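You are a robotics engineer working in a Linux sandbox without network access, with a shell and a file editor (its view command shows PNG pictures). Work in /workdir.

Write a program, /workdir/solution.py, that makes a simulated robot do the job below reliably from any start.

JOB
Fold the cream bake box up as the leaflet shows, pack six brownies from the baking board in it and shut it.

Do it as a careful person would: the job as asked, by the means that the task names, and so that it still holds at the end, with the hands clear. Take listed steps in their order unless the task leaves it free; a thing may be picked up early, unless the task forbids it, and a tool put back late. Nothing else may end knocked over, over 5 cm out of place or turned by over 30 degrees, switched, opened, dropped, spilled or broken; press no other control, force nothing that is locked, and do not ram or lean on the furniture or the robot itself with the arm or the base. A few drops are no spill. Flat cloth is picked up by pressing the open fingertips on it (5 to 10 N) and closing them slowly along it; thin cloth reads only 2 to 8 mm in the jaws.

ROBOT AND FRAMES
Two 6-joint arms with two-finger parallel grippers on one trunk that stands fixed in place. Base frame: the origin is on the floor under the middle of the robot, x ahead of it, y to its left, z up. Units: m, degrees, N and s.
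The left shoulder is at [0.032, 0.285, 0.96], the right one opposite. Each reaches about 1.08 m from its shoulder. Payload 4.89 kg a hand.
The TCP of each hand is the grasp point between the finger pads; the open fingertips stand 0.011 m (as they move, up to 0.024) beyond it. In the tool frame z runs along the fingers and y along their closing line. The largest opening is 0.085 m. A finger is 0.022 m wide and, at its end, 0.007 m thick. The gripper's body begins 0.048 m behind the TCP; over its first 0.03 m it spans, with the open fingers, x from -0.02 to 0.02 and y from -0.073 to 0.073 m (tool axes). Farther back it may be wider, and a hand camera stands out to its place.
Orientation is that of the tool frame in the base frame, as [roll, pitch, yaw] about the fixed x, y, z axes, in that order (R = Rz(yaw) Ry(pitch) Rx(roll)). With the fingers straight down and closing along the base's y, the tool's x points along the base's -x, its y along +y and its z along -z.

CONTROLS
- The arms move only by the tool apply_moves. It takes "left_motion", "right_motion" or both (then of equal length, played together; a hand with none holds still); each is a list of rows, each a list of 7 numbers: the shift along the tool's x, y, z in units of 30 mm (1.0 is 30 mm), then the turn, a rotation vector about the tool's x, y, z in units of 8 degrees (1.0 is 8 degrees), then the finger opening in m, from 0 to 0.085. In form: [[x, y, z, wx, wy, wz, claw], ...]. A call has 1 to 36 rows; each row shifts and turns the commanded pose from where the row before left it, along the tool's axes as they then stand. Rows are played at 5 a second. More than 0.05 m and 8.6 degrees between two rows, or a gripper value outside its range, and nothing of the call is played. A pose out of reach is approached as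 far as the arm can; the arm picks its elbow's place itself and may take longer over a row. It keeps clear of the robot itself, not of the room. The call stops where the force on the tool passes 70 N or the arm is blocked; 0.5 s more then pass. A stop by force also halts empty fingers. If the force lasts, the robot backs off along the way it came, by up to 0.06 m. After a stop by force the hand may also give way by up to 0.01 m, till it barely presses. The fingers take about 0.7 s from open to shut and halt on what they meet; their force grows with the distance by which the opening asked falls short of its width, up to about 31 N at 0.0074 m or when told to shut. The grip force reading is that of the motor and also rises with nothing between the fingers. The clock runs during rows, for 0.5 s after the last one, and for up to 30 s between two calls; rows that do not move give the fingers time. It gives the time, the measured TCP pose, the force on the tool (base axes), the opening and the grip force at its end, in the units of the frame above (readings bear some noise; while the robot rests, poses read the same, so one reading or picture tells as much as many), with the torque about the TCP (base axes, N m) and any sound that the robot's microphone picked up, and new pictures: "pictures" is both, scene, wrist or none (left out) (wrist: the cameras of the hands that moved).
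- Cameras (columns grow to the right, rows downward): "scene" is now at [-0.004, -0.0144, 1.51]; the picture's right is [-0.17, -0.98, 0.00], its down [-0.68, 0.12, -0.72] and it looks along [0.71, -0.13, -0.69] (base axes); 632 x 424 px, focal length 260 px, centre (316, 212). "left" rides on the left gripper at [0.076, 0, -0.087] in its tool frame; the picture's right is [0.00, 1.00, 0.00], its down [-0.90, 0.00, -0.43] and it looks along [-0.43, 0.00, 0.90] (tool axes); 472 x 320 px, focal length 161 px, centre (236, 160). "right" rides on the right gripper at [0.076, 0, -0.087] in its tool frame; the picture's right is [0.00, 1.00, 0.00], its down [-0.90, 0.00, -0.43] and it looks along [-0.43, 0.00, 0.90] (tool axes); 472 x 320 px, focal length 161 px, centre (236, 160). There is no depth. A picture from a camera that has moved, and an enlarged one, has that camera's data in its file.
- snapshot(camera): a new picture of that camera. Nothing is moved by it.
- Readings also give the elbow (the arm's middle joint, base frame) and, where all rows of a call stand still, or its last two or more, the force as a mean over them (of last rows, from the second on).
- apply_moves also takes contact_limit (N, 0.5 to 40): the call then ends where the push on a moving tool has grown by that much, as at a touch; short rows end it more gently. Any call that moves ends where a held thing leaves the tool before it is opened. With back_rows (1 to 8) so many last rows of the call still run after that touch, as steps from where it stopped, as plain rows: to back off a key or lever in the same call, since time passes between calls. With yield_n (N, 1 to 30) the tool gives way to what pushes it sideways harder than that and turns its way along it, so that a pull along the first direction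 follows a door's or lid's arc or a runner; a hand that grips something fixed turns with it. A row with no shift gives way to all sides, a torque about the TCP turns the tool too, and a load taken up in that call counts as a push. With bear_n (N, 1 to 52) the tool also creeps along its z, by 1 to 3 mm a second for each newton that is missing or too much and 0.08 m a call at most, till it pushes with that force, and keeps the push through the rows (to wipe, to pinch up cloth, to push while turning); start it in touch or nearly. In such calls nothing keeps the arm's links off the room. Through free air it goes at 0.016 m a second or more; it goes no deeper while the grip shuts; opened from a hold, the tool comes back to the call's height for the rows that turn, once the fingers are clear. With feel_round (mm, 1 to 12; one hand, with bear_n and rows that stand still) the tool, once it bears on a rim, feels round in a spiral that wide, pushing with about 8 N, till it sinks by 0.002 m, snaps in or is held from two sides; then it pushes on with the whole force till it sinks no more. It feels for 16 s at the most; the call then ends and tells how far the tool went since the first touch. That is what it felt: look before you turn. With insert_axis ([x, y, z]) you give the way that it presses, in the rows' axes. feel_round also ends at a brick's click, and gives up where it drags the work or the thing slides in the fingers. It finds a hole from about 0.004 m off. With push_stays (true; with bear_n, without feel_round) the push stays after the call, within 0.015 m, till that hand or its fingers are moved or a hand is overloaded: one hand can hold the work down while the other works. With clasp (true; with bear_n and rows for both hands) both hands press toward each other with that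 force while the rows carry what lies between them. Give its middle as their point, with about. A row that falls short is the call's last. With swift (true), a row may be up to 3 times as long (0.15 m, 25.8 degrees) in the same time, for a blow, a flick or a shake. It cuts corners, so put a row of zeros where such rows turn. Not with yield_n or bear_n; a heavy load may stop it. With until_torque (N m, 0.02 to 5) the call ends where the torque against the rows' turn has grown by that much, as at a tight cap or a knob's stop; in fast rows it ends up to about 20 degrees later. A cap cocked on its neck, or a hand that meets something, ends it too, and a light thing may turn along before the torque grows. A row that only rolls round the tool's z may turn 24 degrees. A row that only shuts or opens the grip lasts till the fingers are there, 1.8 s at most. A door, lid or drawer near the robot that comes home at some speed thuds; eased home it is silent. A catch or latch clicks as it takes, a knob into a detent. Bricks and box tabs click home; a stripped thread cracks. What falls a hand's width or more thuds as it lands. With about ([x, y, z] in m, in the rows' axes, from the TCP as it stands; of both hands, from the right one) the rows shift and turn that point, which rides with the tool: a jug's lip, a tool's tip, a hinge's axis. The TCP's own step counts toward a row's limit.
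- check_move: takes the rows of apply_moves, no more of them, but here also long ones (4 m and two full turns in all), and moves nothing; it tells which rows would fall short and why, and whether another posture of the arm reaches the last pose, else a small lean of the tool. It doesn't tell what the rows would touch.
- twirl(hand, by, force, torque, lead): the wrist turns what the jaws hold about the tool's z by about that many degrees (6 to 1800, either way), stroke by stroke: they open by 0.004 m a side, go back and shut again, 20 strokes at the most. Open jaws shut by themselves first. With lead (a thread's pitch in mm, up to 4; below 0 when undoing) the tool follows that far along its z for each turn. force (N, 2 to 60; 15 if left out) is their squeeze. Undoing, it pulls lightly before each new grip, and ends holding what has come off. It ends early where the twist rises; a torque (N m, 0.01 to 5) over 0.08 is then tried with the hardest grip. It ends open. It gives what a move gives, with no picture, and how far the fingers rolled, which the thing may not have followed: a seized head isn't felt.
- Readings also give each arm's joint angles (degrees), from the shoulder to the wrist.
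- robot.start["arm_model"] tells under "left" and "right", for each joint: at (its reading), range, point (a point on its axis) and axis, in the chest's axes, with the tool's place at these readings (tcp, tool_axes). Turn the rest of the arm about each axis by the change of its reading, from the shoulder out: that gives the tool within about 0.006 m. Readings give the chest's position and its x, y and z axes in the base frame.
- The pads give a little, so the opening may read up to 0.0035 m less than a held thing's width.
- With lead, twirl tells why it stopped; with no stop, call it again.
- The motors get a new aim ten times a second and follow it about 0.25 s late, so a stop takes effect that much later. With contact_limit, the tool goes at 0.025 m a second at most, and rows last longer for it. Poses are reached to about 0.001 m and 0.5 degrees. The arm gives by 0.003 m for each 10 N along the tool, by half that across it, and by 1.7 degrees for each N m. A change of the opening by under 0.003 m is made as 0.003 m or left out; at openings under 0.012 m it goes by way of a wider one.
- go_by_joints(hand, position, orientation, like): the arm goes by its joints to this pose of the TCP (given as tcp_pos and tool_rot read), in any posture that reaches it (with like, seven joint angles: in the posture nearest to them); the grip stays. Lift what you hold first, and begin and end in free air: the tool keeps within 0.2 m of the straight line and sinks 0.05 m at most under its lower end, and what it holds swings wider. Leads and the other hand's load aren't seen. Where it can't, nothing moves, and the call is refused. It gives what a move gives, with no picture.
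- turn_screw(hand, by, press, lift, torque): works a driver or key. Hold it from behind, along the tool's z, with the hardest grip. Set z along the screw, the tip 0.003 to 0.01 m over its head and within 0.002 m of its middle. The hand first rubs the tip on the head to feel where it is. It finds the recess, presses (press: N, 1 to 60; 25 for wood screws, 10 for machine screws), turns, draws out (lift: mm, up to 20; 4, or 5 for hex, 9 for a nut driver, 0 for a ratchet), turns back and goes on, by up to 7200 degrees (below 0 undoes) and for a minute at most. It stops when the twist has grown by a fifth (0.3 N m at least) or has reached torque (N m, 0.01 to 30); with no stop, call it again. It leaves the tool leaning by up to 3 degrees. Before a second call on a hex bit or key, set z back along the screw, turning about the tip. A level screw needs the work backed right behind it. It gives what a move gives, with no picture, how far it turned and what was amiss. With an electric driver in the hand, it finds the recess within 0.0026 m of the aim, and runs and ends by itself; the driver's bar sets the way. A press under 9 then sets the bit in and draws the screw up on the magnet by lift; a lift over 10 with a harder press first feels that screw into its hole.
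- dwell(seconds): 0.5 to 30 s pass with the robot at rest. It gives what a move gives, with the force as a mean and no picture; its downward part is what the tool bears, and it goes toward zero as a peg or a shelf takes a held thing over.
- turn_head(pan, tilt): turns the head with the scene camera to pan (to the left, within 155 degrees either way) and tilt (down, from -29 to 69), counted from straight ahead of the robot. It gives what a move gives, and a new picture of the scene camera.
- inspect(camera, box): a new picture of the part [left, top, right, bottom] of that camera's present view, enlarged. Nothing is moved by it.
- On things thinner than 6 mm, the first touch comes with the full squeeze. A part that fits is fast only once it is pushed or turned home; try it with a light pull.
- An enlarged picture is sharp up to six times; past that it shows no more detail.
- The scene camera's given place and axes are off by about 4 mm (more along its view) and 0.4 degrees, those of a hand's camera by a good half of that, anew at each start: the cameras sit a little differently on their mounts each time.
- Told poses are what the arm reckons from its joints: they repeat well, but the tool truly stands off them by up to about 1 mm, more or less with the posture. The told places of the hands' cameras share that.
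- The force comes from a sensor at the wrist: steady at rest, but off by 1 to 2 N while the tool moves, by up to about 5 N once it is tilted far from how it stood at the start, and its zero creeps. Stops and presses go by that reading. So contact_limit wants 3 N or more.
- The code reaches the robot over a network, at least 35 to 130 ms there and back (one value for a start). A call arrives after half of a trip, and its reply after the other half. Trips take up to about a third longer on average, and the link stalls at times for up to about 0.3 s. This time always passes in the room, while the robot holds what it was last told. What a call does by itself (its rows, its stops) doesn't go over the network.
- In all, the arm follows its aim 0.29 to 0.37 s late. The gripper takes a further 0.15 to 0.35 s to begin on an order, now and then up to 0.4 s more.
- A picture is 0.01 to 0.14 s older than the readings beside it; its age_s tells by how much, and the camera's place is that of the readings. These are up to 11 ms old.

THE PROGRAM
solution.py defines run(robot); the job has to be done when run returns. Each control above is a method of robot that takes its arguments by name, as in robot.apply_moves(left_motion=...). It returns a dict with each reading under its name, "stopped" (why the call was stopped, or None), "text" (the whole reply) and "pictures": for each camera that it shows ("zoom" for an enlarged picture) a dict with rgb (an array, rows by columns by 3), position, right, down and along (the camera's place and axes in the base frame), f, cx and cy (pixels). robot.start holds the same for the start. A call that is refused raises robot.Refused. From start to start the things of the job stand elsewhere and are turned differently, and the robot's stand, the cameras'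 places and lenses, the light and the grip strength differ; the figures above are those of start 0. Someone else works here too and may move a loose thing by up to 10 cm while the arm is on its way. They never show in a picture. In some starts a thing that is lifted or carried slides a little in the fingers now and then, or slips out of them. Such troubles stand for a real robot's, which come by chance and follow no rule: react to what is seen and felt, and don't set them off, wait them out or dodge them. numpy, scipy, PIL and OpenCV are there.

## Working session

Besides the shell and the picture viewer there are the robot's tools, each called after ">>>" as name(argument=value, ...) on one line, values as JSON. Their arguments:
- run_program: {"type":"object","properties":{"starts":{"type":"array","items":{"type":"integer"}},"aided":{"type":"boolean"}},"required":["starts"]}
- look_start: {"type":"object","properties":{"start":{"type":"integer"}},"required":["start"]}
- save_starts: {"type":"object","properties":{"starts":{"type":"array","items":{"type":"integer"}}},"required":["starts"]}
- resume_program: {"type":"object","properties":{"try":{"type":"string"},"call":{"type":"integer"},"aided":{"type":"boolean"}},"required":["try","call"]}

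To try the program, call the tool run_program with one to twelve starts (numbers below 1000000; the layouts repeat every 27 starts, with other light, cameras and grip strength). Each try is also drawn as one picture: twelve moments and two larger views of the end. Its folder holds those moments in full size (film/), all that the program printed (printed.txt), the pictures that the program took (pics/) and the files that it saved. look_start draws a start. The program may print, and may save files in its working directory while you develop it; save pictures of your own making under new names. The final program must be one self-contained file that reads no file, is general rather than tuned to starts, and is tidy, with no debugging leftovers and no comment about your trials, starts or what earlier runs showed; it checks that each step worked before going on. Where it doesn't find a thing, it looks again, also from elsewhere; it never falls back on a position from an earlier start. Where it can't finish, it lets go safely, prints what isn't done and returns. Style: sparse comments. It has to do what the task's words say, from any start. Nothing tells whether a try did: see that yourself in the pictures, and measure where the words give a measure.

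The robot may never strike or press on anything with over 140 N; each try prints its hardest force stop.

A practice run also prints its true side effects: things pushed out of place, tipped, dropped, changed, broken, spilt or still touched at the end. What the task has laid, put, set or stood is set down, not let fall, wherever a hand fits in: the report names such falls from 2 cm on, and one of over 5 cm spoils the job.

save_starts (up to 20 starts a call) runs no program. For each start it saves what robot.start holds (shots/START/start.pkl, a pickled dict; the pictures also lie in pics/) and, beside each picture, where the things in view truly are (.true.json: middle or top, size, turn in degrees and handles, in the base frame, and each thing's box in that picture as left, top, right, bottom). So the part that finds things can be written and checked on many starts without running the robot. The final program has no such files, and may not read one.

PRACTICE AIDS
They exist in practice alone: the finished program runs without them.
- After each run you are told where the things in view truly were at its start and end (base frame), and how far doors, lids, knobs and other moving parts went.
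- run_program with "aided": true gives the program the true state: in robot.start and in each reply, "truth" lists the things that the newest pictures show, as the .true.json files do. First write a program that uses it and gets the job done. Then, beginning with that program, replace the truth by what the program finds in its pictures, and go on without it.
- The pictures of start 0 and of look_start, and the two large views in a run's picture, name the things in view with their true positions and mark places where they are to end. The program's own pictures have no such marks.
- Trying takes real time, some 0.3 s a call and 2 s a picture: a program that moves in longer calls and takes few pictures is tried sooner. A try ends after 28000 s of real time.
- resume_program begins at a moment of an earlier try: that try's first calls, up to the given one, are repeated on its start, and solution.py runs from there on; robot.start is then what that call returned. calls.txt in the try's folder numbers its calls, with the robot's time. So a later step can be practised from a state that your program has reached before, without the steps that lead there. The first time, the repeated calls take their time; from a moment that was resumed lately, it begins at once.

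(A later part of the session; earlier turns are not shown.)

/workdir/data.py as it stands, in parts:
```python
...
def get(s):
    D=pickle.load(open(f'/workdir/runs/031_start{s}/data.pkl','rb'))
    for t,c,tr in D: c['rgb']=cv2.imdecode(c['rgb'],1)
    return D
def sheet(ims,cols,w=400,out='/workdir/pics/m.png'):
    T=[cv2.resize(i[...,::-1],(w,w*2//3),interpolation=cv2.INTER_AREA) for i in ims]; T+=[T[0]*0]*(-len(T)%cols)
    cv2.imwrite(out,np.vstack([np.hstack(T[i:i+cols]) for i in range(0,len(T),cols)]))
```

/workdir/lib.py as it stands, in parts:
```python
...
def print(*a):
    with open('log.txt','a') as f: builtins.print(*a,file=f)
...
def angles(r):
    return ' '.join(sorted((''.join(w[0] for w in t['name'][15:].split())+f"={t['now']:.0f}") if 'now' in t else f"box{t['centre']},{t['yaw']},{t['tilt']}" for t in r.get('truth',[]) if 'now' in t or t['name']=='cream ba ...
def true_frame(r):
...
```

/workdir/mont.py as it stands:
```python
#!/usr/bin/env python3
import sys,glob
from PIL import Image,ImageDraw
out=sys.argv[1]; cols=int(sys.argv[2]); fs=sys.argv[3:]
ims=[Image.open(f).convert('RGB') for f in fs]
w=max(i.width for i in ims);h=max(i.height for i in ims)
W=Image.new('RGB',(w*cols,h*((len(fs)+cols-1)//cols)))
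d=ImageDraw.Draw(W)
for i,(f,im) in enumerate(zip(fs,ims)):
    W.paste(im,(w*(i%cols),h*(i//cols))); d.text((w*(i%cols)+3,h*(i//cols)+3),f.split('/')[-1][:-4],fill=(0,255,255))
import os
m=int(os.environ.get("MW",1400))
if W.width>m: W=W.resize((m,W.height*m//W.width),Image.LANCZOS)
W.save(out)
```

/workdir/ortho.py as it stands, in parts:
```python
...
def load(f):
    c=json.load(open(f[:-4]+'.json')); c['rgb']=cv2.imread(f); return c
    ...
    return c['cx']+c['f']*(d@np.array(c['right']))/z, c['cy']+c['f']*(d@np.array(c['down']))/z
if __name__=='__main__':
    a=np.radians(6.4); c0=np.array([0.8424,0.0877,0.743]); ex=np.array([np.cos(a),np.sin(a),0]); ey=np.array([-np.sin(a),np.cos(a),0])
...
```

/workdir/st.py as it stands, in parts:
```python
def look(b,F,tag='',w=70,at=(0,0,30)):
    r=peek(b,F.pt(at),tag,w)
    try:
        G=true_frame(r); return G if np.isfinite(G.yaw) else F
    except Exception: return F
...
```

```bash
cd /workdir; for f in e8.py e12.py e16.py e17.py e18.py data.py mk.sh last.sh; do echo "#### $f"; cat $f; done
```

```text
#### e8.py
def run(robot):
    T0f=Frame(615,0,0)
    v=max(T0f.inv(A(*t['centre'])*1000)[1] for t in robot.start['truth'] if t['name']=='brownie')+65+240
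    print('v',v)
    j=Job(robot,Frame(615,max(v,60),0))
    y=j.drag(); j.first_side(y); j.turn_blank(); j.second_side(); j.ears()
    j.unhold(); j.park(LEFT,RIGHT); j.locate('ears'); j.front(RIGHT)
    print(time.time()-T0)
#### e12.py
def run(robot):
    s=j=Job(robot,Frame(615,97,0)); b=j.b
    O=[(LEFT,'L',f,l) for l in(0,20,-20) for f in(0,1)]
    j.carry(150,0,0,O)
    P=lambda z: s.F.tip((0,-87,z),natural(s.F,axes(-UP,A(1,0,0)),(0,-1,0)),0)
    b.go(right=s.over(RIGHT,P(70)))
    for z in(54,50,46,42,38):
        b.go(right=[P(z)]*3,step=6); b.log('seat',s.F,'r'); s.see()
    b.go(right=P(80)); s.park(RIGHT); s.locate()
    j.carry(245,-60,90,O)
    j.lid_flaps()
    print(time.time()-T0)
#### e16.py
def run(robot):
    s=j=Job(robot,Frame(615,97,0)); b=j.b
    s.lid_up()
    O=[(h,w,f,l) for l in(0,20,-20) for h in(LEFT,RIGHT) for w in 'LR' for f in(0,1)]
    j.carry(130,-90,90,O)
    b.go(right=s.T.tip((-100,-480,250),DOWN,70))
    r=peek(b,A(840,-300,760),'board',50)
    C=[t for t in r['truth'] if t['name']=='brownie']; print(len(C))
    slots=[(x,y) for x in(33.5,-33.5) for y in(-46,1,48)]; g=46
    for t,sl in zip(C,slots):
        p=A(*t['centre'])*1000; yaw=(t['yaw']+90)%180-90
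        lean=15
        K=lambda g,z: s.cake_pose(p,yaw,lean,g,754+z)
        b.go(right=[s.raised(RIGHT,120),K(68,100),K(68,30),K(68,12),K(68,0)])
        b.go(right=[K(g,0)]*4); b.log(f'grip {g}',s.F,'r')
        Q=lambda g,z: s.cake_pose(s.F.pt((*sl,0)),s.F.yaw-90,lean,g,747.5+z)
        b.go(right=[K(g,15),K(g,90),Q(g,97),Q(g,25),Q(g,10),Q(g,3),Q(g,0),Q(g,0)]); b.log('placed',s.F,'r')
        b.go(right=[Q(55.5,0)]*3); b.log('open',s.F,'r'); b.go(right=[Q(55.5,25),Q(55.5,100)],step=25)
    s.park(RIGHT); r=peek(b,s.F.pt((0,0,20)),'packed',50)
    print([(s.F.inv(A(*x['centre'])*1000).round().tolist(),x['yaw']) for x in r['truth'] if x['name']=='brownie'])
    s.locate('packed'); F=s.F
    def see(t=''): lid_state(peek(b,F.pt((0,40,70)),t,70),F)
    both=lambda f: {h:f(h,SIDE[h]) for h in(LEFT,RIGHT)}
    W=s.wing_pose
    b.go(**both(lambda h,sx: s.over(h,W(sx,34,0,45,out=25),170)))
    b.go(**both(lambda h,sx: [W(sx,34,0,a) for a in span(35,95,10)]),step=8); b.log('wings',F); see()
    for path in([(a,(a-34)/8) for a in span(34,60,6)],[(a,(a-34)/8) for a in span(60,88,6)],[(88,a) for a in span(7,30,6)],[(88,a) for a in span(30,45,6)],[(88,a) for a in span(45,58,6)]):
        b.go(**both(lambda h,sx: [W(sx,*p,95) for p in path]),step=15); b.log(f'at {path[-1]}',F); see()
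    print(time.time()-T0)
#### e17.py
def run(robot):
    s=j=Job(robot,Frame(615,97,0),Frame(745.3,3.8,90.6)); b=j.b; F=s.F
    def see(t=''): lid_state(peek(b,F.pt((0,0,70)),t,60),F)
    both=lambda f: {h:f(h,SIDE[h]) for h in(LEFT,RIGHT)}
    W=s.wing_pose
    b.go(**both(lambda h,sx: [W(sx,88,a,95) for a in span(58,71,4)]),step=15); b.log('deep',F); see()
    b.go(**both(lambda h,sx: [W(sx,88,71,95,out=o)+(0,0,o/2) for o in(3,6,12,30)]),step=15); b.log('rel',F); see()
    b.go(right=[s.raised(RIGHT,190),s.top_pose(-1,90,55,25)],left=[s.raised(LEFT,150),s.flap_pose(1,90,66,80,25)]); see()
    b.go(right=[s.top_pose(-1,90,a) for a in span(52,70,3)],step=8); b.log('top',F); see()
    b.hold=RIGHT
    b.go(left=[s.flap_pose(1,90,70,a) for a in span(70,106,6)],step=8); b.log('flap',F); see()
    for a0,a1 in((70,76),(76,79)):
        b.go(right=[s.top_pose(-1,90,a) for a in span(a0,a1,2)],left=[s.flap_pose(1,90,a,106) for a in span(a0,a1,2)],step=8); b.log(f'in {a1}',F); see()
    b.go(left=[s.flap_pose(1,90,79,106,15),s.flap_pose(1,90,79,106,15)+F.R@A(60,0,60)],step=12); see()
    for a0,a1 in((79,86),(86,91),(91,94)):
        b.go(right=[s.top_pose(-1,90,a) for a in span(a0,a1,2)],step=8); b.log(f'down {a1}',F); see()
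    b.go(right=[s.top_pose(-1,90,94)]*20); b.hold=None
    b.go(right=[s.top_pose(-1,90,90,15)]*5,step=4); see('rel')
    robot.dwell(seconds=10); see('10s')
    robot.dwell(seconds=30); see('40s')
#### e18.py
import pickle
def run(robot):
    b=Bot(robot); F=true_frame(robot.start); D=[]
    def keep(tag,r,k):
        c=dict(r['pictures'][k]); c['rgb']=cv2.imencode('.png',c['rgb'])[1]; D.append((tag,c,r.get('truth'))); return r['pictures'][k]
    def zoom(cam,c,P,tag,pad=6):
        q=project(c,P); lo=q.min(0)-pad; hi=q.max(0)+pad; h,w=c['rgb'].shape[:2]
        box=[int(max(0,lo[0])),int(max(0,lo[1])),int(min(w,hi[0])),int(min(h,hi[1]))]
        r=robot.inspect(camera=cam,box=box); z=keep(tag,r,'zoom'); print(tag,box,z['rgb'].shape,z['f']); return z
    b.go(left=Pose((560,560,1030),DOWN,0),right=Pose((520,-620,1030),DOWN,0))
    c=keep('scene',robot.snapshot(camera='scene'),'scene')
    zoom('scene',c,F.pt([(x,y,0) for x in(-150,150) for y in(-210,370)]),'blank')
    C=np.array([t['centre'] for t in robot.start['truth'] if t['name']=='brownie'])*1000
    zoom('scene',c,np.vstack([C+(x,y,0) for x in(-70,70) for y in(-70,70)]),'board')
    def view(h,p,roll,D=300):
        to=unit(A(60,420 if h=='left' else -420,0)-p*(1,1,0))
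        for l in(0,12,24,36):
            R=rot(np.cross(UP,to),l)@RZ(roll)@DOWN
            q=Pose(p-R@(A(76,0,-87)+A(-.1,0,1)*D),R,0)
            if Arm(MODEL[h]).follow(np.array(b.r[h+'_joint angles'])[JOINTS],[q]) is not None: return q
    for roll in(-65,65):
        b.go(left=view('left',F.pt((0,230,0)),roll),right=view('right',F.pt((0,-130,0)),roll))
        for h in('left','right'): keep(h,robot.snapshot(camera=h),h)
    m=C.mean(0)
    b.go(left=Pose((560,560,1030),DOWN,0),right=view('right',m,0,260))
    keep('cakes',robot.snapshot(camera='right'),'right')
    t=[t for t in robot.start['truth'] if t['name']=='brownie'][0]; yaw=(t['yaw']+90)%180-90
    R=RZ(yaw)@RY(-15)@DOWN
    b.go(right=Pose(A(*t['centre'])*1000+(0,0,55),R,70)); keep('hover',robot.snapshot(camera='right'),'right')
    pickle.dump(D,open('data.pkl','wb')); print(time.time()-T0)
#### data.py
import pickle,cv2,numpy as np
STARTS=[1,5,12,14,17,20,22,8]
def get(s):
    D=pickle.load(open(f'/workdir/runs/031_start{s}/data.pkl','rb'))
    for t,c,tr in D: c['rgb']=cv2.imdecode(c['rgb'],1)
    return D
def sheet(ims,cols,w=400,out='/workdir/pics/m.png'):
    T=[cv2.resize(i[...,::-1],(w,w*2//3),interpolation=cv2.INTER_AREA) for i in ims]; T+=[T[0]*0]*(-len(T)%cols)
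    cv2.imwrite(out,np.vstack([np.hstack(T[i:i+cols]) for i in range(0,len(T),cols)]))
#### mk.sh
#!/bin/sh
cat lib.py "$@" > solution.py; python3 -m py_compile solution.py
#### last.sh
#!/bin/bash
D=${D:-$(ls -d runs/* | tail -1)}; echo $D; date; cat $(find $D -name log.txt) | cut -c1-${W:-300}
F=$(ls $D/pics/*.png | grep -v '/000_' | grep -E "${2:-.}" | tail -${N:-6}); [ -n "$F" ] && python3 mont.py pics/m.png ${1:-3} $F
```

View /workdir/start0/pics/000_scene.png

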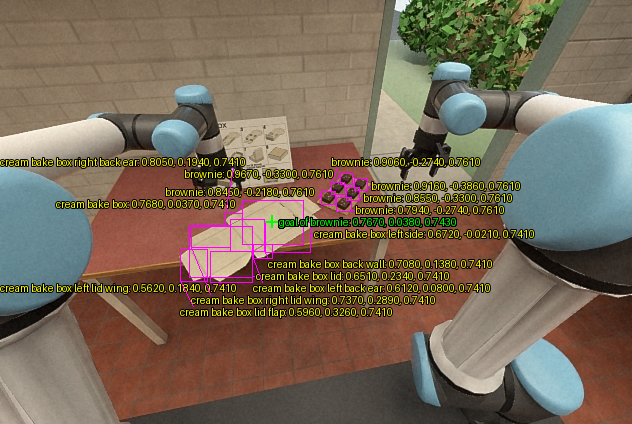

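```bash
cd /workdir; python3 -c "
import data
ims=[]
for s in (1,5,14):
    D=data.get(s); ims+=[c['rgb'] for t,c,tr in D]
data.sheet(ims,5,380)
"; ls runs | tail -15; python3 -c "
import pickle
r=pickle.load(open('shots/2/start.pkl','rb')); print(r.keys()); print(r['text'][:3000])"
```

```text
024_start2
025_start2
026_start2
027_start2
028_start2
029_start2
030_start2
031_start1
031_start12
031_start14
031_start17
031_start20
031_start22
031_start5
031_start8
dict_keys(['stopped', 'text', 'time_s', 'left_tcp_pos', 'left_tool_rot', 'left_wrist_force', 'left_moment', 'left_finger_gap', 'left_grasp_force', 'left_joint angles', 'left_elbow', 'right_tcp_pos', 'right_tool_rot', 'right_wrist_force', 'right_moment', 'right_finger_gap', 'right_grasp_force', 'right_joint angles', 'right_elbow', 'chest position', 'chest axes', 'head pan, tilt', 'pictures', 'arm_model'])
time_s: 0.0
left_tcp_pos: [0.6303, 0.1426, 1.0055]
left_tool_rot: [180.0, 0.0, 180.0]
left_wrist_force: [0.0, 0.0, 0.0]
left_moment: [0.0, 0.0, 0.0]
left_finger_gap: 0.0852
left_grasp_force: 0.1
left_joint angles: [13.7, 19.8, 0.0, 86.8, 106.7, 90.0, 13.8]
left_elbow: [0.1979, 0.379, 1.36]
right_tcp_pos: [0.5596, -0.3698, 1.0419]
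right_tool_rot: [-179.8, 0.0, -180.0]
right_wrist_force: [0.0, 0.0, 0.0]
right_moment: [0.0, 0.0, 0.0]
right_finger_gap: 0.0852
right_grasp_force: 0.0
right_joint angles: [-9.7, 0.7, 0.0, 104.3, 105.1, 90.2, -9.7]
right_elbow: [0.066, -0.4139, 1.3849]
chest position: [-0.0, -0.0002, 0.9599]
chest axes: [[1.0, 0.0, 0.0], [0.0, 1.0, 0.0], [0.0, 0.0, 1.0]]
head pan, tilt: [-6.6, 43.4]
```

View /workdir/pics/m.png

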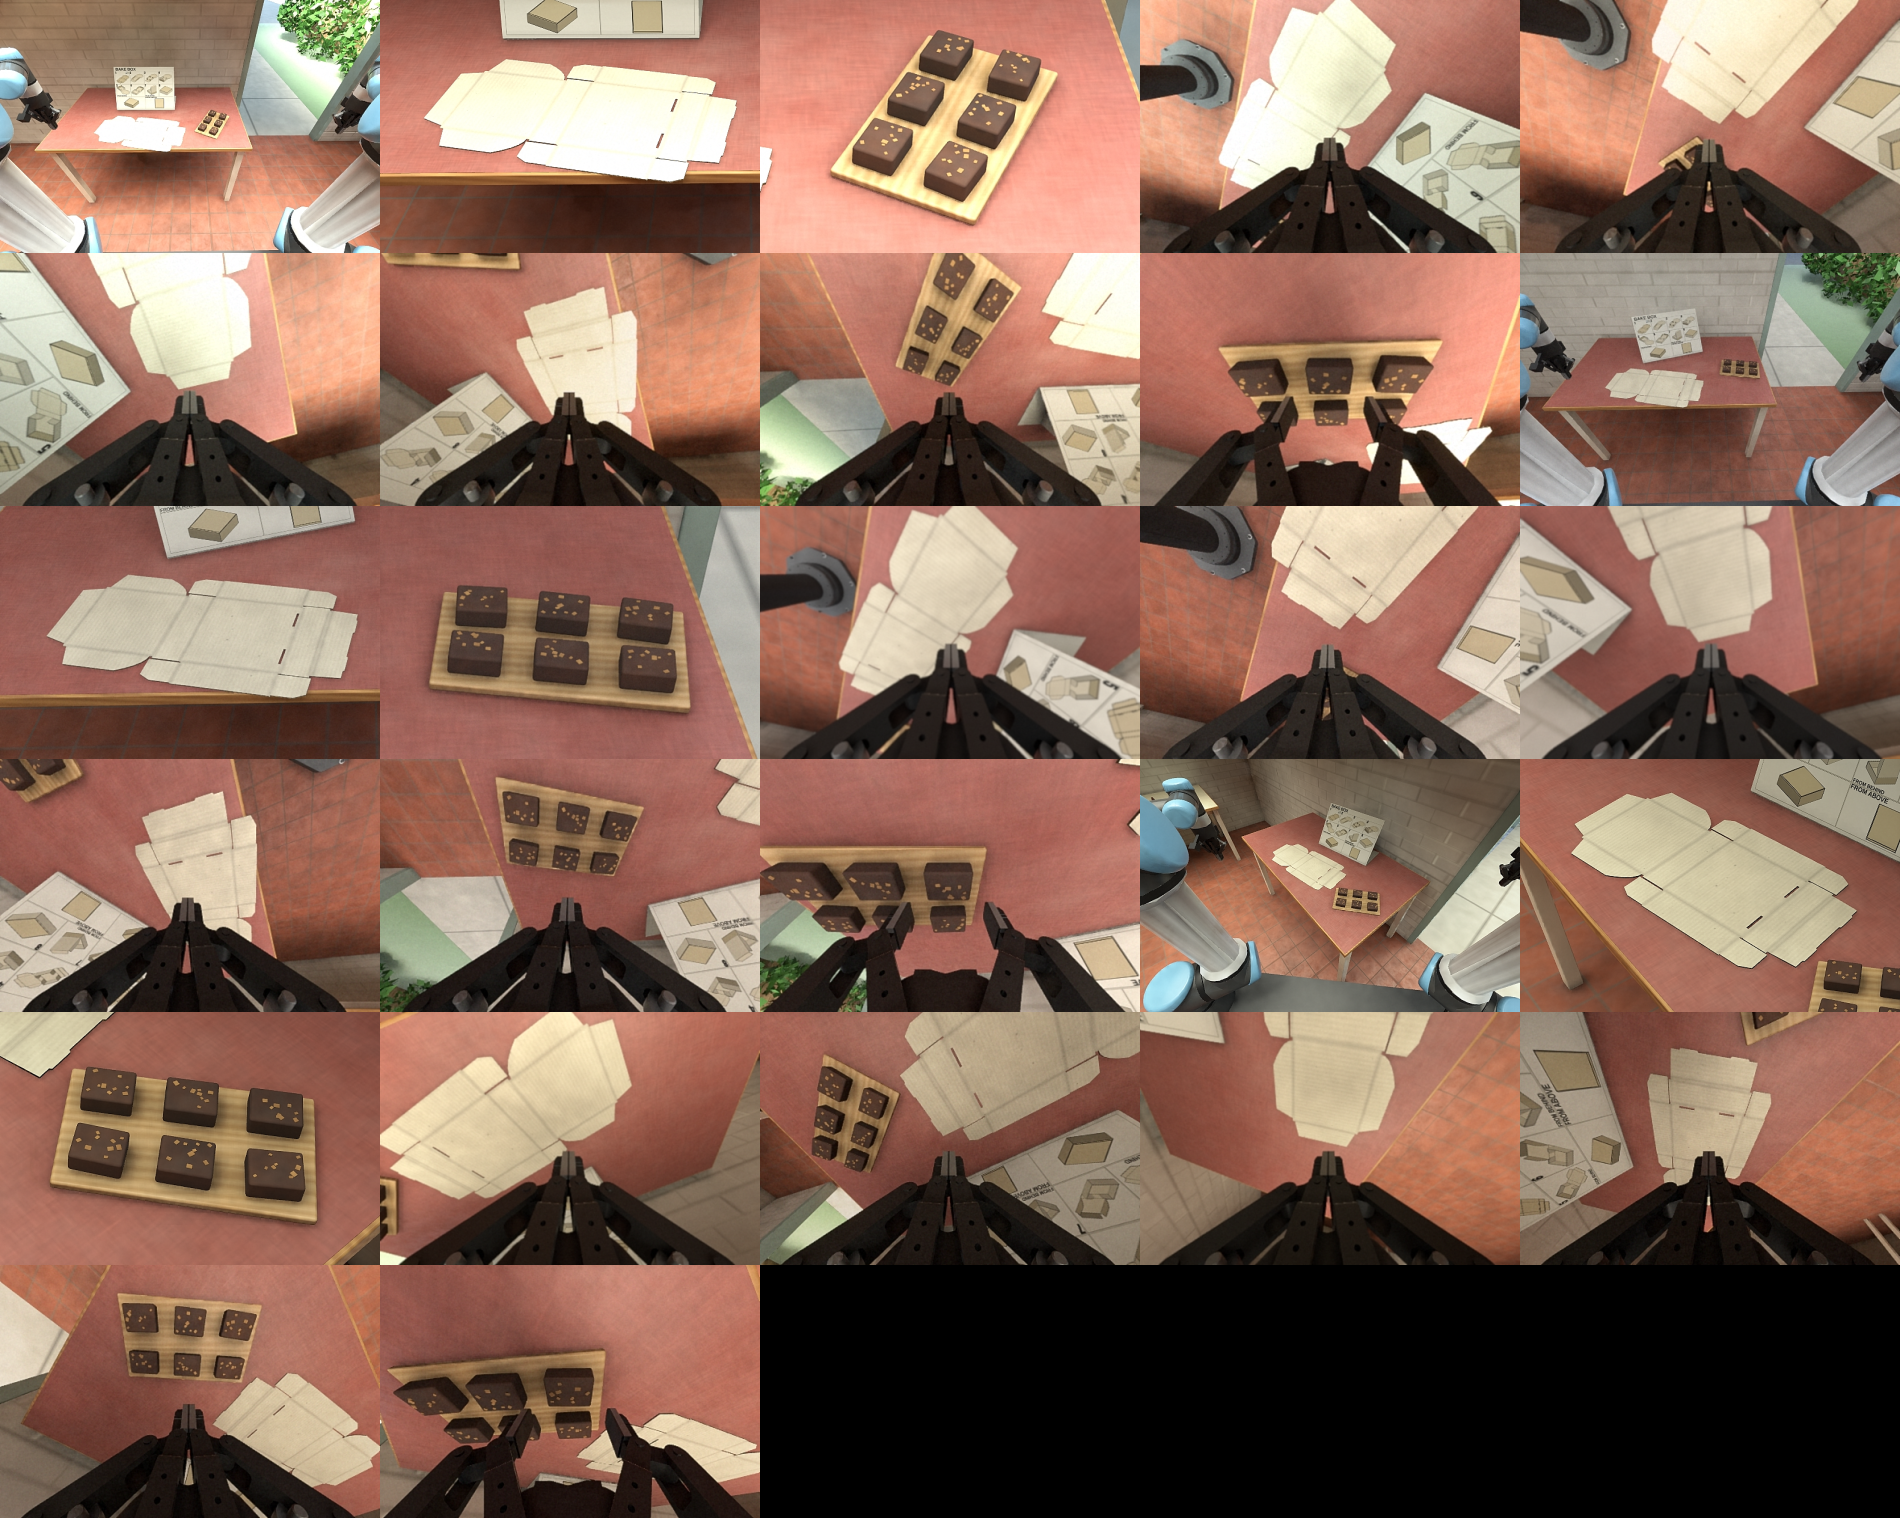

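```bash
cd /workdir; ls runs/020_start2/pics | tail -12; ls runs/028_start2/pics | tail -5; ls runs/029_start2/pics | tail -22;  python3 mont.py pics/m.png 3 $(ls runs/020_start2/pics/*zoom.png | sed -n '4p;12p;18p') $(ls runs/028_start2/pics/*zoom.png | tail -1) $(ls runs/029_start2/pics/*zoom.png | tail -9 | sed -n '1p;3p'); cat $(ls runs/029_start2/pics/*zoom.json | tail -1); cat runs/029_start2/pics/000_scene.json
```

```text
125_zoom.json
125_zoom.png
127_zoom.json
127_zoom.png
129_zoom.json
129_zoom.png
131_zoom.json
131_zoom.png
133_zoom.json
133_zoom.png
138_zoom.json
138_zoom.png
207_zoom.png
209_zoom.json
209_zoom.png
213_zoom.json
213_zoom.png
231_zoom.json
231_zoom.png
239_zoom.json
239_zoom.png
241_zoom.json
241_zoom.png
276_zoom.json
276_zoom.png
278_zoom.json
278_zoom.png
281_zoom.json
281_zoom.png
283_zoom.json
283_zoom.png
285_zoom.json
285_zoom.png
287_zoom.json
287_zoom.png
289_zoom.json
289_zoom.png
291_zoom.json
291_zoom.png
{"position": [-0.0032, -0.0097, 1.5104], "right": [-0.1156, -0.9933, 0.0], "down": [-0.6829, 0.0795, -0.7262], "along": [0.7213, -0.0839, -0.6875], "f": 1329.1, "cx": 446.9, "cy": 178.1, "age_s": 0.113}cat: runs/029_start2/pics/000_scene.json: No such file or directory
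```

View /workdir/pics/m.png

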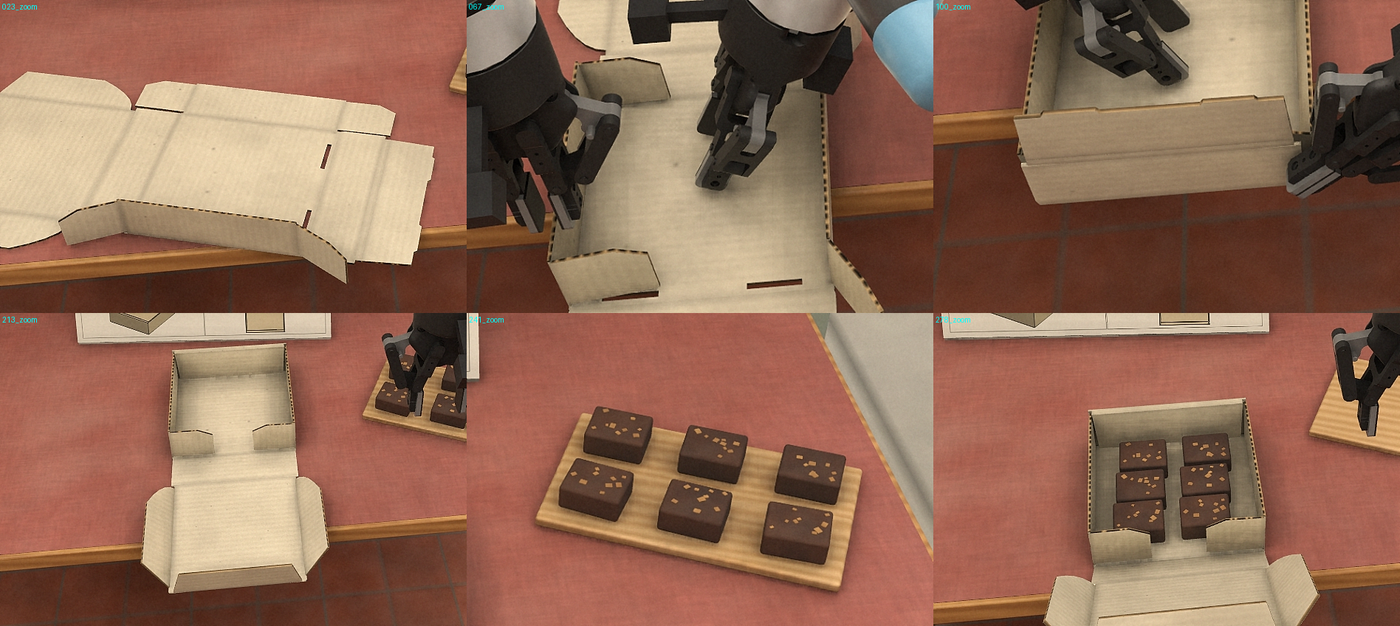

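```bash
cd /workdir; mkdir -p src; cat > src/a_geometry.py <<'EOF'
"""Fold the bake box, pack six brownies in it and shut it. Lengths are in mm, angles in degrees."""
import re

import cv2
import numpy as np
from scipy.spatial.transform import Rotation

LEFT, RIGHT = 'left', 'right'
HANDS = (LEFT, RIGHT)
OTHER = {LEFT: RIGHT, RIGHT: LEFT}
SIDE = {LEFT: 1, RIGHT: -1}
X, Y, UP = np.eye(3)
DOWN = np.diag([-1.0, 1.0, -1.0])


class Trouble(Exception):
    """A step did not go as planned."""


def vec(*values):
    return np.array(values, float)


def unit(v):
    return np.asarray(v, float) / np.linalg.norm(v, axis=-1, keepdims=True)


def sin(angle):
    return np.sin(np.radians(angle))


def cos(angle):
    return np.cos(np.radians(angle))


def wrap(angle, period=360):
    return (angle + period / 2) % period - period / 2


def span(start, end, step):
    return np.linspace(start, end, int(abs(end - start) / step) + 2)[1:]


def turn(axis, angle):
    x, y, z = axis
    k = np.array([[0, -z, y], [z, 0, -x], [-y, x, 0]]) / np.sqrt(x * x + y * y + z * z)
    return np.eye(3) + sin(angle) * k + (1 - cos(angle)) * k @ k


def axes(along, closing):
    z = unit(along)
    y = unit(closing - z * (z @ closing))
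    return np.column_stack([np.cross(y, z), y, z])


def finger_reach(gap):
    """How far the fingertips stand beyond the TCP."""
    return np.sqrt(57.5 ** 2 - (gap / 2 - 5.5) ** 2) - 33


class Pose:
    def __init__(self, p, R, gap):
        self.p, self.R, self.gap = np.asarray(p, float), R, float(gap)

    def __add__(self, shift):
        return Pose(self.p + shift, self.R, self.gap)

    def opened(self, gap):
        return Pose(self.p, self.R, gap)

    @property
    def tip(self):
        return self.p + self.R[:, 2] * finger_reach(self.gap)


class Frame:
    def __init__(self, x, y, z, yaw):
        self.origin, self.yaw, self.R = vec(x, y, z), yaw, turn(UP, yaw)

    def world(self, points):
        return self.origin + np.asarray(points, float) @ self.R.T

    def local(self, points):
        return (np.asarray(points, float) - self.origin) @ self.R

    def child(self, x, y, yaw):
        return Frame(*self.world((x, y, 0)), self.yaw + yaw)

    def tool(self, tip, R, gap=0):
        """The pose that puts the fingertips at tip; tip and R are given in this frame."""
        R = self.R @ R
        return Pose(self.world(tip) - R[:, 2] * finger_reach(gap), R, gap)


def between(a, b, step, angle):
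    swing = Rotation.from_matrix(a.R.T @ b.R).as_rotvec()
    count = max(1, int(np.ceil(max(np.linalg.norm(b.p - a.p) / step, np.degrees(np.linalg.norm(swing)) / angle) - 1e-6)))
    parts = np.arange(1, count + 1) / count
    turns = Rotation.from_rotvec(np.outer(parts, swing)).as_matrix()
    return [Pose(a.p + (b.p - a.p) * t, a.R @ R, b.gap) for t, R in zip(parts, turns)]


EOF
cat > src/b_vision.py <<'EOF'
# ---------------------------------------------------------------- shapes

class Shape:
    """Convex faces on hinged parts. A state gives x, y, z, yaw and the hinges' angles."""

    def __init__(self, hinges, faces, spacing):
        self.hinges = hinges
        self.parts = ['base', *hinges]
        self.faces = [(self.parts.index(part), np.array(corners, float), np.array(normal, float))
                      for part, corners, normal, _ in faces]
        self.inward = []
        marks = []
        for face, ((part, corners, normal), (*_, folds)) in enumerate(zip(self.faces, faces)):
            sides = np.roll(corners, -1, 0) - corners
            outs = unit(np.cross(sides, normal))
            outs *= np.sign((corners[0] - corners.mean(0)) @ outs[0])
            self.inward.append(-outs)
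            for k, (corner, side, out) in enumerate(zip(corners, sides, outs)):
                count = max(1, int(np.linalg.norm(side) / spacing))
                marks += [(part, face, k not in folds, *(corner + side * (i + 0.5) / count), *unit(side), *out, *normal)
                          for i in range(count)]
        marks = np.array(marks)
        self.part, self.face, self.cut = marks[:, 0].astype(int), marks[:, 1].astype(int), marks[:, 2] > 0
        self.mark, self.along, self.out, self.normal = np.split(marks[:, 3:], 4, 1)

    def place(self, state):
        turns, shifts = [turn(UP, state['yaw'])], [vec(state['x'], state['y'], state['z'])]
        for name, (parent, point, axis) in self.hinges.items():
            k = self.parts.index(parent)
            turns.append(turns[k] @ turn(axis, state[name]))
            shifts.append(shifts[k] + (turns[k] - turns[-1]) @ point)
        return np.array(turns), np.array(shifts)

    def points(self, state, chosen=slice(None)):
        turns, shifts = self.place(state)
        part = self.part[chosen]
        return np.einsum('nij,nj->ni', turns[part], self.mark[chosen]) + shifts[part]

    def polygons(self, state):
        turns, shifts = self.place(state)
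        return [corners @ turns[part].T + shifts[part] for part, corners, _ in self.faces]

    def first_hit(self, state, eye, targets):
        """The share of the way from the eye to each target at which a face is met."""
        turns, shifts = self.place(state)
        first = np.full(len(targets), np.inf)
        for (part, corners, normal), inward in zip(self.faces, self.inward):
            start, rays = (eye - shifts[part]) @ turns[part], (targets - eye) @ turns[part]
            share = ((corners[0] - start) @ normal) / (rays @ normal + 1e-9)
            inside = ((start + rays * share[:, None]) @ inward.T > (corners * inward).sum(1) - 0.3).all(1)
            first = np.where(inside & (share > 0), np.minimum(first, share), first)
        return first

    def edges(self, state, picture):
        """The edge points that should show in a picture, with their pixels and outward directions."""
        turns, _ = self.place(state)
        along, out, normal = (np.einsum('nij,nj->ni', turns[self.part], v) for v in (self.along, self.out, self.normal))
        points, eye = self.points(state), picture.eye
        distance = np.linalg.norm(eye - points, axis=1)
        sight = (eye - points) / distance[:, None]
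        across = unit(np.cross(along, sight))
        across *= np.sign((across * out).sum(1))[:, None]
        hidden = self.first_hit(state, eye, points - across) < 1 - 6 / distance
        beyond = self.first_hit(state, eye, points + across * 4.5)
        dark_rim = self.cut & (-(across * normal).sum(1) > 0.35) & (beyond > 1 - 3 / distance)
        pixels = picture.project(points)
        shown = ((normal * sight).sum(1) > 0.15) & ~hidden & (np.isinf(beyond) | dark_rim) & picture.holds(pixels)
        chosen = np.flatnonzero(shown)
        tangent = unit(picture.project(points + along) - pixels)[chosen]
        outward = tangent[:, ::-1] * (1, -1)
        outward *= np.sign((outward * (picture.project(points + across) - pixels)[chosen]).sum(1))[:, None]
        return chosen, pixels[chosen], outward, distance[chosen] / picture.f


def rectangle(x0, x1, y0, y1):
    return [(x0, y0), (x1, y0), (x1, y1), (x0, y1)]


def card_shape():
    """The blank: origin under the middle of the base, y toward the lid."""
    hinges, faces = {}, []

    def panel(name, outline, folds, parent=None, at=None, out=None):
        if parent:
            hinges[name] = parent, vec(*at, 1.5), np.cross(out, UP)
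        for z, normal in ((3, UP), (0, -UP)):
            faces.append((name, [(x, y, z) for x, y in outline], normal, folds))

    panel('base', rectangle(-86.5, 86.5, -91.5, 91.5), (0, 1, 2, 3))
    panel('front', rectangle(-86.5, 86.5, -142.5, -91.5), (0, 2), 'base', (0, -91.5), -Y)
    panel('top', rectangle(-82.5, 82.5, -149.5, -142.5), (0, 2), 'front', (0, -142.5), -Y)
    panel('inner', rectangle(-82.5, 82.5, -198, -149.5), (0, 2), 'top', (0, -149.5), -Y)
    panel('back', rectangle(-86.5, 86.5, 91.5, 142.7), (0, 2), 'base', (0, 91.5), Y)
    panel('lid', rectangle(-82, 82, 142.7, 315.3), (0, 1, 2, 3), 'back', (0, 142.7), Y)
    panel('flap', [(-77, 315.3), (77, 315.3), (66, 358), (-66, 358)], (0,), 'lid', (0, 315.3), Y)
    wing = [(82, 309), (82, 149), (90, 151.5), (98, 157), (105, 165), (113, 177), (124.5, 197), (124.5, 292.5)]
    for s in (-1, 1):
        panel('inner', rectangle(s * 29, s * 65, -201, -197), (1, 2, 3))
        panel(('side', s), rectangle(s * 86.5, s * 138, -88, 88), (0, 2, 3), 'base', (s * 86.5, 0), s * X)
        panel(('wing', s), [(s * x, y) for x, y in wing], (0,), 'lid', (s * 82.1, 0), s * X)
        for t, end in ((-1, 148.5), (1, 146.5)):
            ear = [(89, 88), (136, 88), (136, end - 20), (126, end), (89, end)]
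            panel(('ear', s, t), [(s * x, t * y) for x, y in ear], (0,), ('side', s), (0, t * 88.1), t * Y)
    return Shape(hinges, faces, 7)


def block_shape(length, width, height, spacing):
    low, high = ([(x, y, z) for x, y in rectangle(-length / 2, length / 2, -width / 2, width / 2)] for z in (0, height))
    faces = [('base', high, UP, range(4))]
    for k, normal in enumerate((-Y, X, Y, -X)):
        faces.append(('base', [low[k], low[(k + 1) % 4], high[(k + 1) % 4], high[k]], normal, range(4)))
    return Shape({}, faces, spacing)


CARD = card_shape()
BROWNIE = block_shape(43, 52, 23, 4)
BOARD = block_shape(150, 250, 10, 8)
POSE = ('x', 'y', 'yaw')


def frame_of(state):
    return Frame(state['x'], state['y'], state['z'], state['yaw'])


def at_frame(state, frame):
    return {**state, 'x': frame.origin[0], 'y': frame.origin[1], 'yaw': frame.yaw}


# ---------------------------------------------------------------- pictures

def sample(image, pixels):
    grid = np.asarray(pixels, np.float32).reshape(-1, 2)
    rows = -(-len(grid) // 1000)
    padded = np.resize(grid, (rows, 1000, 2))
    values = cv2.remap(image, padded, None, cv2.INTER_LINEAR, borderMode=cv2.BORDER_REPLICATE)
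    return values.reshape(-1)[:len(grid)].reshape(np.shape(pixels)[:-1])


class Picture:
    """A picture with its camera. The mount is that camera's correction: a shift and a turn in its own axes."""

    def __init__(self, data, mount):
        self.mount = mount
        self.origin = vec(*data['position']) * 1000
        self.axes = np.column_stack([data['right'], data['down'], data['along']])
        self.f, self.centre = data['f'], vec(data['cx'], data['cy']) - 0.5
        rgb = cv2.GaussianBlur(data['rgb'].astype(np.float32), (0, 0), 0.7)
        self.size = vec(rgb.shape[1], rgb.shape[0])
        red, green, blue = cv2.split(rgb + 4)
        table = (green < 0.76 * red) & (blue > 0.75 * green) & (red > 60)
        if table.mean() > 0.02:
            green = green * 0.63 / float(np.median((green / red)[table]))
            blue = blue * 0.58 / float(np.median((blue / red)[table]))
            level = float(np.percentile(red[table], 65))
        else:
            level = 160.0
        self.red, self.green, self.blue = red / level, green / level, blue / level
        self.pale = (self.green + self.blue) / 2 - 0.605 * self.red
        self.grey = (blue > 0.93 * red).astype(np.float32)
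        self.cream = ((green > 0.76 * red) & (blue > 0.6 * red) & (self.red > 0.4)).astype(np.float32)
        self.wood = np.clip((green - blue) / red, 0, 1) * (1 - self.cream)

    @property
    def eye(self):
        return self.origin + self.axes @ self.mount[:3]

    def project(self, points):
        local = (points - self.eye) @ (self.axes @ Rotation.from_rotvec(self.mount[3:], degrees=True).as_matrix())
        return local[..., :2] / np.maximum(local[..., 2:], 1) * self.f + self.centre

    def holds(self, pixels):
        return ((pixels > 3) & (pixels < self.size - 4)).all(-1)

    def read(self, image, points):
        pixels = self.project(points)
        return sample(image, pixels) * self.holds(pixels)


def card_look(picture):
    """What falls at the card's edges, by how much at least, where the card may be and where its edge may not."""
    return picture.pale, 0.035, picture.cream, picture.grey


def find_edges(picture, look, pixels, outward, pitch, reach):
    """How far out each edge really lies, in pixels, and whether it was found."""
    feature, least, inside, barred = look(picture)
    limit = np.maximum(reach / pitch, 1.5)
    steps = np.arange(-2 * int(limit.max() + 2), 2 * int(limit.max() + 2) + 1) / 2
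    lines = pixels[:, None] + outward[:, None] * steps[:, None]
    sideways = (outward[:, ::-1] * (1, -1) * np.maximum(1.3 / pitch, 1)[:, None])[:, None]
    profile = sum(sample(feature, lines + k * sideways) for k in (-1, 0, 1)) / 3
    fall = profile[:, :-4] - profile[:, 4:]
    steps, lines = steps[2:-2], lines[:, 2:-2]
    peak = (fall >= np.roll(fall, 1, 1)) & (fall > np.roll(fall, -1, 1)) & (fall > least)
    peak &= np.abs(steps) <= limit[:, None]
    peak &= sample(inside, lines - 2.5 * outward[:, None]) > 0.5
    peak &= sample(barred, lines + 2.5 * outward[:, None]) < 0.5
    merit = peak * np.sqrt(np.maximum(fall, 0)) * (1.3 - (steps / limit[:, None]) ** 2)
    best = np.clip(merit.argmax(1), 1, len(steps) - 2)
    a, b, c = (fall[np.arange(len(best)), best + k] for k in (-1, 0, 1))
    return steps[best] + np.clip((a - c) / (4 * np.minimum(a - 2 * b + c, -1e-6)), -0.5, 0.5), peak.any(1)


def fit(shape, look, state, pictures, slack, reaches=(10, 6, 4, 2.5, 2.5), mounts=()):
    """Fit a shape to the edges in the pictures.

    slack tells how far each free value may be off; mounts lists (mount, slack) for cameras to correct too.
    Returns the state and, for each part, how many edge points should show and how many of them were found.
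    """
    names = list(slack)
    prior = np.concatenate([[state[name] for name in names], *(np.zeros(6) for _ in mounts)])
    loose = np.concatenate([list(slack.values()), *(s for _, s in mounts)])
    values = np.concatenate([prior[:len(names)], *(m for m, _ in mounts)])

    def use(values):
        for k, (mount, _) in enumerate(mounts):
            mount[:] = values[len(names) + 6 * k:][:6]
        return {**state, **dict(zip(names, values))}

    def misses(values):
        now = use(values)
        return np.concatenate([((picture.project(shape.points(now, chosen)) - pixels) * scale).sum(1)
                               for picture, chosen, pixels, scale in matches])

    support = {part: np.zeros(2) for part in shape.parts}
    for reach in reaches:
        now, matches, expected = use(values), [], []
        for picture in pictures:
            chosen, pixels, outward, pitch = shape.edges(now, picture)
            if len(chosen):
                offset, found = find_edges(picture, look, pixels, outward, pitch, reach)
                scale = outward * (pitch / np.hypot(1, 0.5 * pitch) * np.where(shape.cut[chosen], 1, 0.7))[:, None]
                if found.any():
                    matches.append((picture, chosen[found], (pixels + outward * offset[:, None])[found], scale[found]))
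                expected += list(chosen[found | (sample(look(picture)[3], pixels) < 0.5)])
        if not matches:
            return now, support
        slope = np.column_stack([misses(values + 0.01 * e) for e in np.eye(len(values))])
        miss = misses(values)
        slope = (slope - miss[:, None]) / 0.01
        change = np.zeros(len(values))
        for width in reach * vec(1, 0.6, 0.4, 0.3, 0.25, 0.25):
            weight = 0.4 / (1 + ((miss + slope @ change) / width) ** 2) ** 1.5
            change = np.linalg.solve(slope.T * weight @ slope + np.diag(loose ** -2.0),
                                     (prior - values) / loose ** 2 - slope.T * weight @ miss)
        values = values + change
    good = np.concatenate([chosen for _, chosen, _, _ in matches])[np.abs(misses(values)) < 1.5]
    for k, part in enumerate(shape.parts):
        support[part] = vec((shape.part[expected] == k).sum(), (shape.part[good] == k).sum())
    return use(values), support


def search(shape, state, picture, image, reach, swing, step):
    """The shift and turn of the shape that best puts its outline round the bright part of the image."""
    chosen, pixels, outward, pitch = shape.edges(state, picture)
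    if not len(chosen):
        return state
    every = slice(None, None, max(1, len(chosen) // 90))
    chosen, pitch = chosen[every], np.median(pitch)
    frame = frame_of(state)
    points, along = frame.local(shape.points(state, chosen)), outward[every]
    image = cv2.GaussianBlur(image, (0, 0), max(0.5, 0.35 * step / pitch))
    offsets = np.arange(-reach, reach + 0.1, step)
    shifts = np.array([(x, y, 0) for x in offsets for y in offsets])
    radius = np.linalg.norm(points[:, :2], axis=1).max()
    best = -np.inf, frame
    for yaw in span(-swing, swing, np.degrees(1.2 * step / radius)):
        turned = frame.child(0, 0, yaw)
        edge = picture.project(turned.world(points) + shifts[:, None])
        out = along @ turn(UP, yaw)[:2, :2] * max(1.5, 0.7 * step / pitch)
        scores = ((sample(image, edge - out) - sample(image, edge + out)) * picture.holds(edge)).mean(1)
        if scores.max() > best[0]:
            best = scores.max(), Frame(*(frame.origin + shifts[scores.argmax()]), turned.yaw)
    return at_frame(state, best[1])


EOF
cat > v1.py <<'EOF'
import data,time,lib
exec(open('src/a_geometry.py').read()); exec(open('src/b_vision.py').read())
np.set_printoptions(suppress=True,precision=2,linewidth=200)
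def overlay(p,shape,state,look,rgb,k=2):
    im=cv2.resize(rgb,None,fx=k,fy=k,interpolation=cv2.INTER_CUBIC).copy()
    ch,px,out,pitch=shape.edges(state,p)
    if len(ch):
        off,found=find_edges(p,look,px,out,pitch,2.5)
        for q,f,o,pt in zip(px,found,off,pitch):
            cv2.circle(im,tuple(int(v) for v in (q+.5)*k*16-8),20,(0,255,0) if f and abs(o*pt)<1.5 else (0,0,255) if f else (255,0,255),-1,cv2.LINE_AA,4)
    return im
def flat(F): return {'x':F.o[0],'y':F.o[1],'z':740.,'yaw':F.yaw,**{h:0. for h in CARD.hinges}}
if __name__=='__main__':
  ims=[]
  for s in data.STARTS:
    D=data.get(s); F=lib.true_frame({'truth':D[0][2]})
    M={k:np.zeros(6) for k in('scene','left','right')}
    P=[Picture(c,M[t if t in M else 'scene']) for t,c,_ in D]
    t0=time.time()
    st={**flat(F),'x':820.,'y':150.,'yaw':0.}
    st=search(CARD,st,P[0],P[0].cream*(1-P[0].grey),260,180,20); t1=time.time()
    e=lambda st: vec(st['x']-F.o[0],st['y']-F.o[1],st['z']-740,wrap(st['yaw']-F.yaw))
    e0=e(st)
    st,_=fit(CARD,card_look,st,[P[1]],dict(x=30,y=30,yaw=10),(20,12,6,3)); e1=e(st)
    use=[P[i] for i in(1,3,4,5,6)]
    mounts=[(M['scene'],vec(4,4,6,.4,.4,.4))]+[(M[h],vec(2.3,2.3,3.5,.25,.25,.25)) for h in HANDS]
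    st,sup=fit(CARD,card_look,st,use,dict(x=30,y=30,yaw=10,z=30),(20,14,10,6,4,2.5,2.5),mounts)
    print(s,e0,e1,e(st),sum(sup.values()),'%.1f %.1f'%(t1-t0,time.time()-t1)); print('    ',*M.values())
    if s in(5,): ims+=[overlay(P[i],CARD,st,card_look,D[i][1]['rgb']) for i in(1,3,5,6)]
  data.sheet(ims,2,948)
EOF
python3 v1.py
```

```text
1 [ 172.91 -293.98    0.    -19.99] [ 175.91 -290.24    0.    -20.57] [ 168.41 -299.86    1.45  -21.54] [723.  20.] 0.8 0.6
     [ 0.18 -0.58 -0.37  0.16  0.01  0.03] [-0.01 -0.04  0.08  0.01 -0.   -0.  ] [ 0.17 -0.06  0.28  0.    0.03  0.01]
5 [-2.95 -1.74  0.    2.72] [-10.93  -5.32   0.     0.55] [-0.29 -0.34  0.65  0.07] [932. 779.] 0.7 0.6
     [-1.26 -1.28 -3.88  0.38  0.12  0.12] [-0.49  0.95  2.84 -0.08 -0.11 -0.15] [ 1.44  0.91 -2.38  0.1   0.05  0.13]
12 [-4.86 -6.3   0.   -1.37] [4.07 2.1  0.   0.22] [0.19 0.5  0.36 0.12] [952. 841.] 0.6 0.6
     [ 0.52  0.49 -8.89 -0.09  0.13  0.03] [ 1.48 -1.59  5.09 -0.07  0.02 -0.25] [ 2.66 -0.07  0.74  0.03 -0.07 -0.24]
14 [nan nan  0. nan] [nan nan  0. nan] [ nan  nan 3.96  nan] [986. 852.] 0.7 0.6
     [-2.18 -1.34  0.02  0.07  0.26  0.05] [ 2.5   0.04  0.42 -0.23 -0.18  0.14] [ 0.8   2.34 -2.08 -0.04 -0.04  0.21]
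17 [18.96 15.7   0.    1.4 ] [10.26  9.6   0.   -0.01] [-0.19  1.17 -1.85 -0.16] [938. 824.] 0.6 0.6
     [ 0.16  2.22 -2.43 -0.34  0.38 -0.11] [ 0.43 -0.62 11.09 -0.1  -0.19  0.16] [ 1.39  1.08  4.67  0.04 -0.52  0.36]
20 [nan nan  0. nan] [nan nan  0. nan] [ nan  nan 1.47  nan] [946. 796.] 0.7 0.6
     [-1.32  2.07  3.06  0.09  0.15 -0.1 ] [-0.22 -0.84 -1.55  0.16 -0.04  0.07] [-0.89  1.15 -2.3   0.04 -0.09  0.09]
22 [nan nan  0. nan] [nan nan  0. nan] [  nan   nan -6.77   nan] [385.  19.] 0.6 0.5
     [-0.22 -0.71 -0.14  0.13 -0.05  0.07] [ 0.21 -0.31 -0.09  0.02  0.02 -0.  ] [-0.13 -0.04  0.16  0.   -0.02  0.  ]
8 [-22.8  -18.11   0.     0.4 ] [-17.47 -15.51   0.     0.65] [-0.39  1.19 -3.34  0.74] [1009.  847.] 0.7 0.6
     [-4.18 -3.92  0.63  0.34 -0.24 -0.3 ] [ 2.76 -2.13  3.52 -0.11 -0.2  -0.22] [ 2.15 -0.37 -1.    0.01  0.16 -0.21]/workdir/lib.py:96: RuntimeWarning: invalid value encountered in scalar divide
  w=np.sum((b-b.mean())*np.conj(a-a.mean())); w/=abs(w); o=b.mean()-w*a.mean()
```

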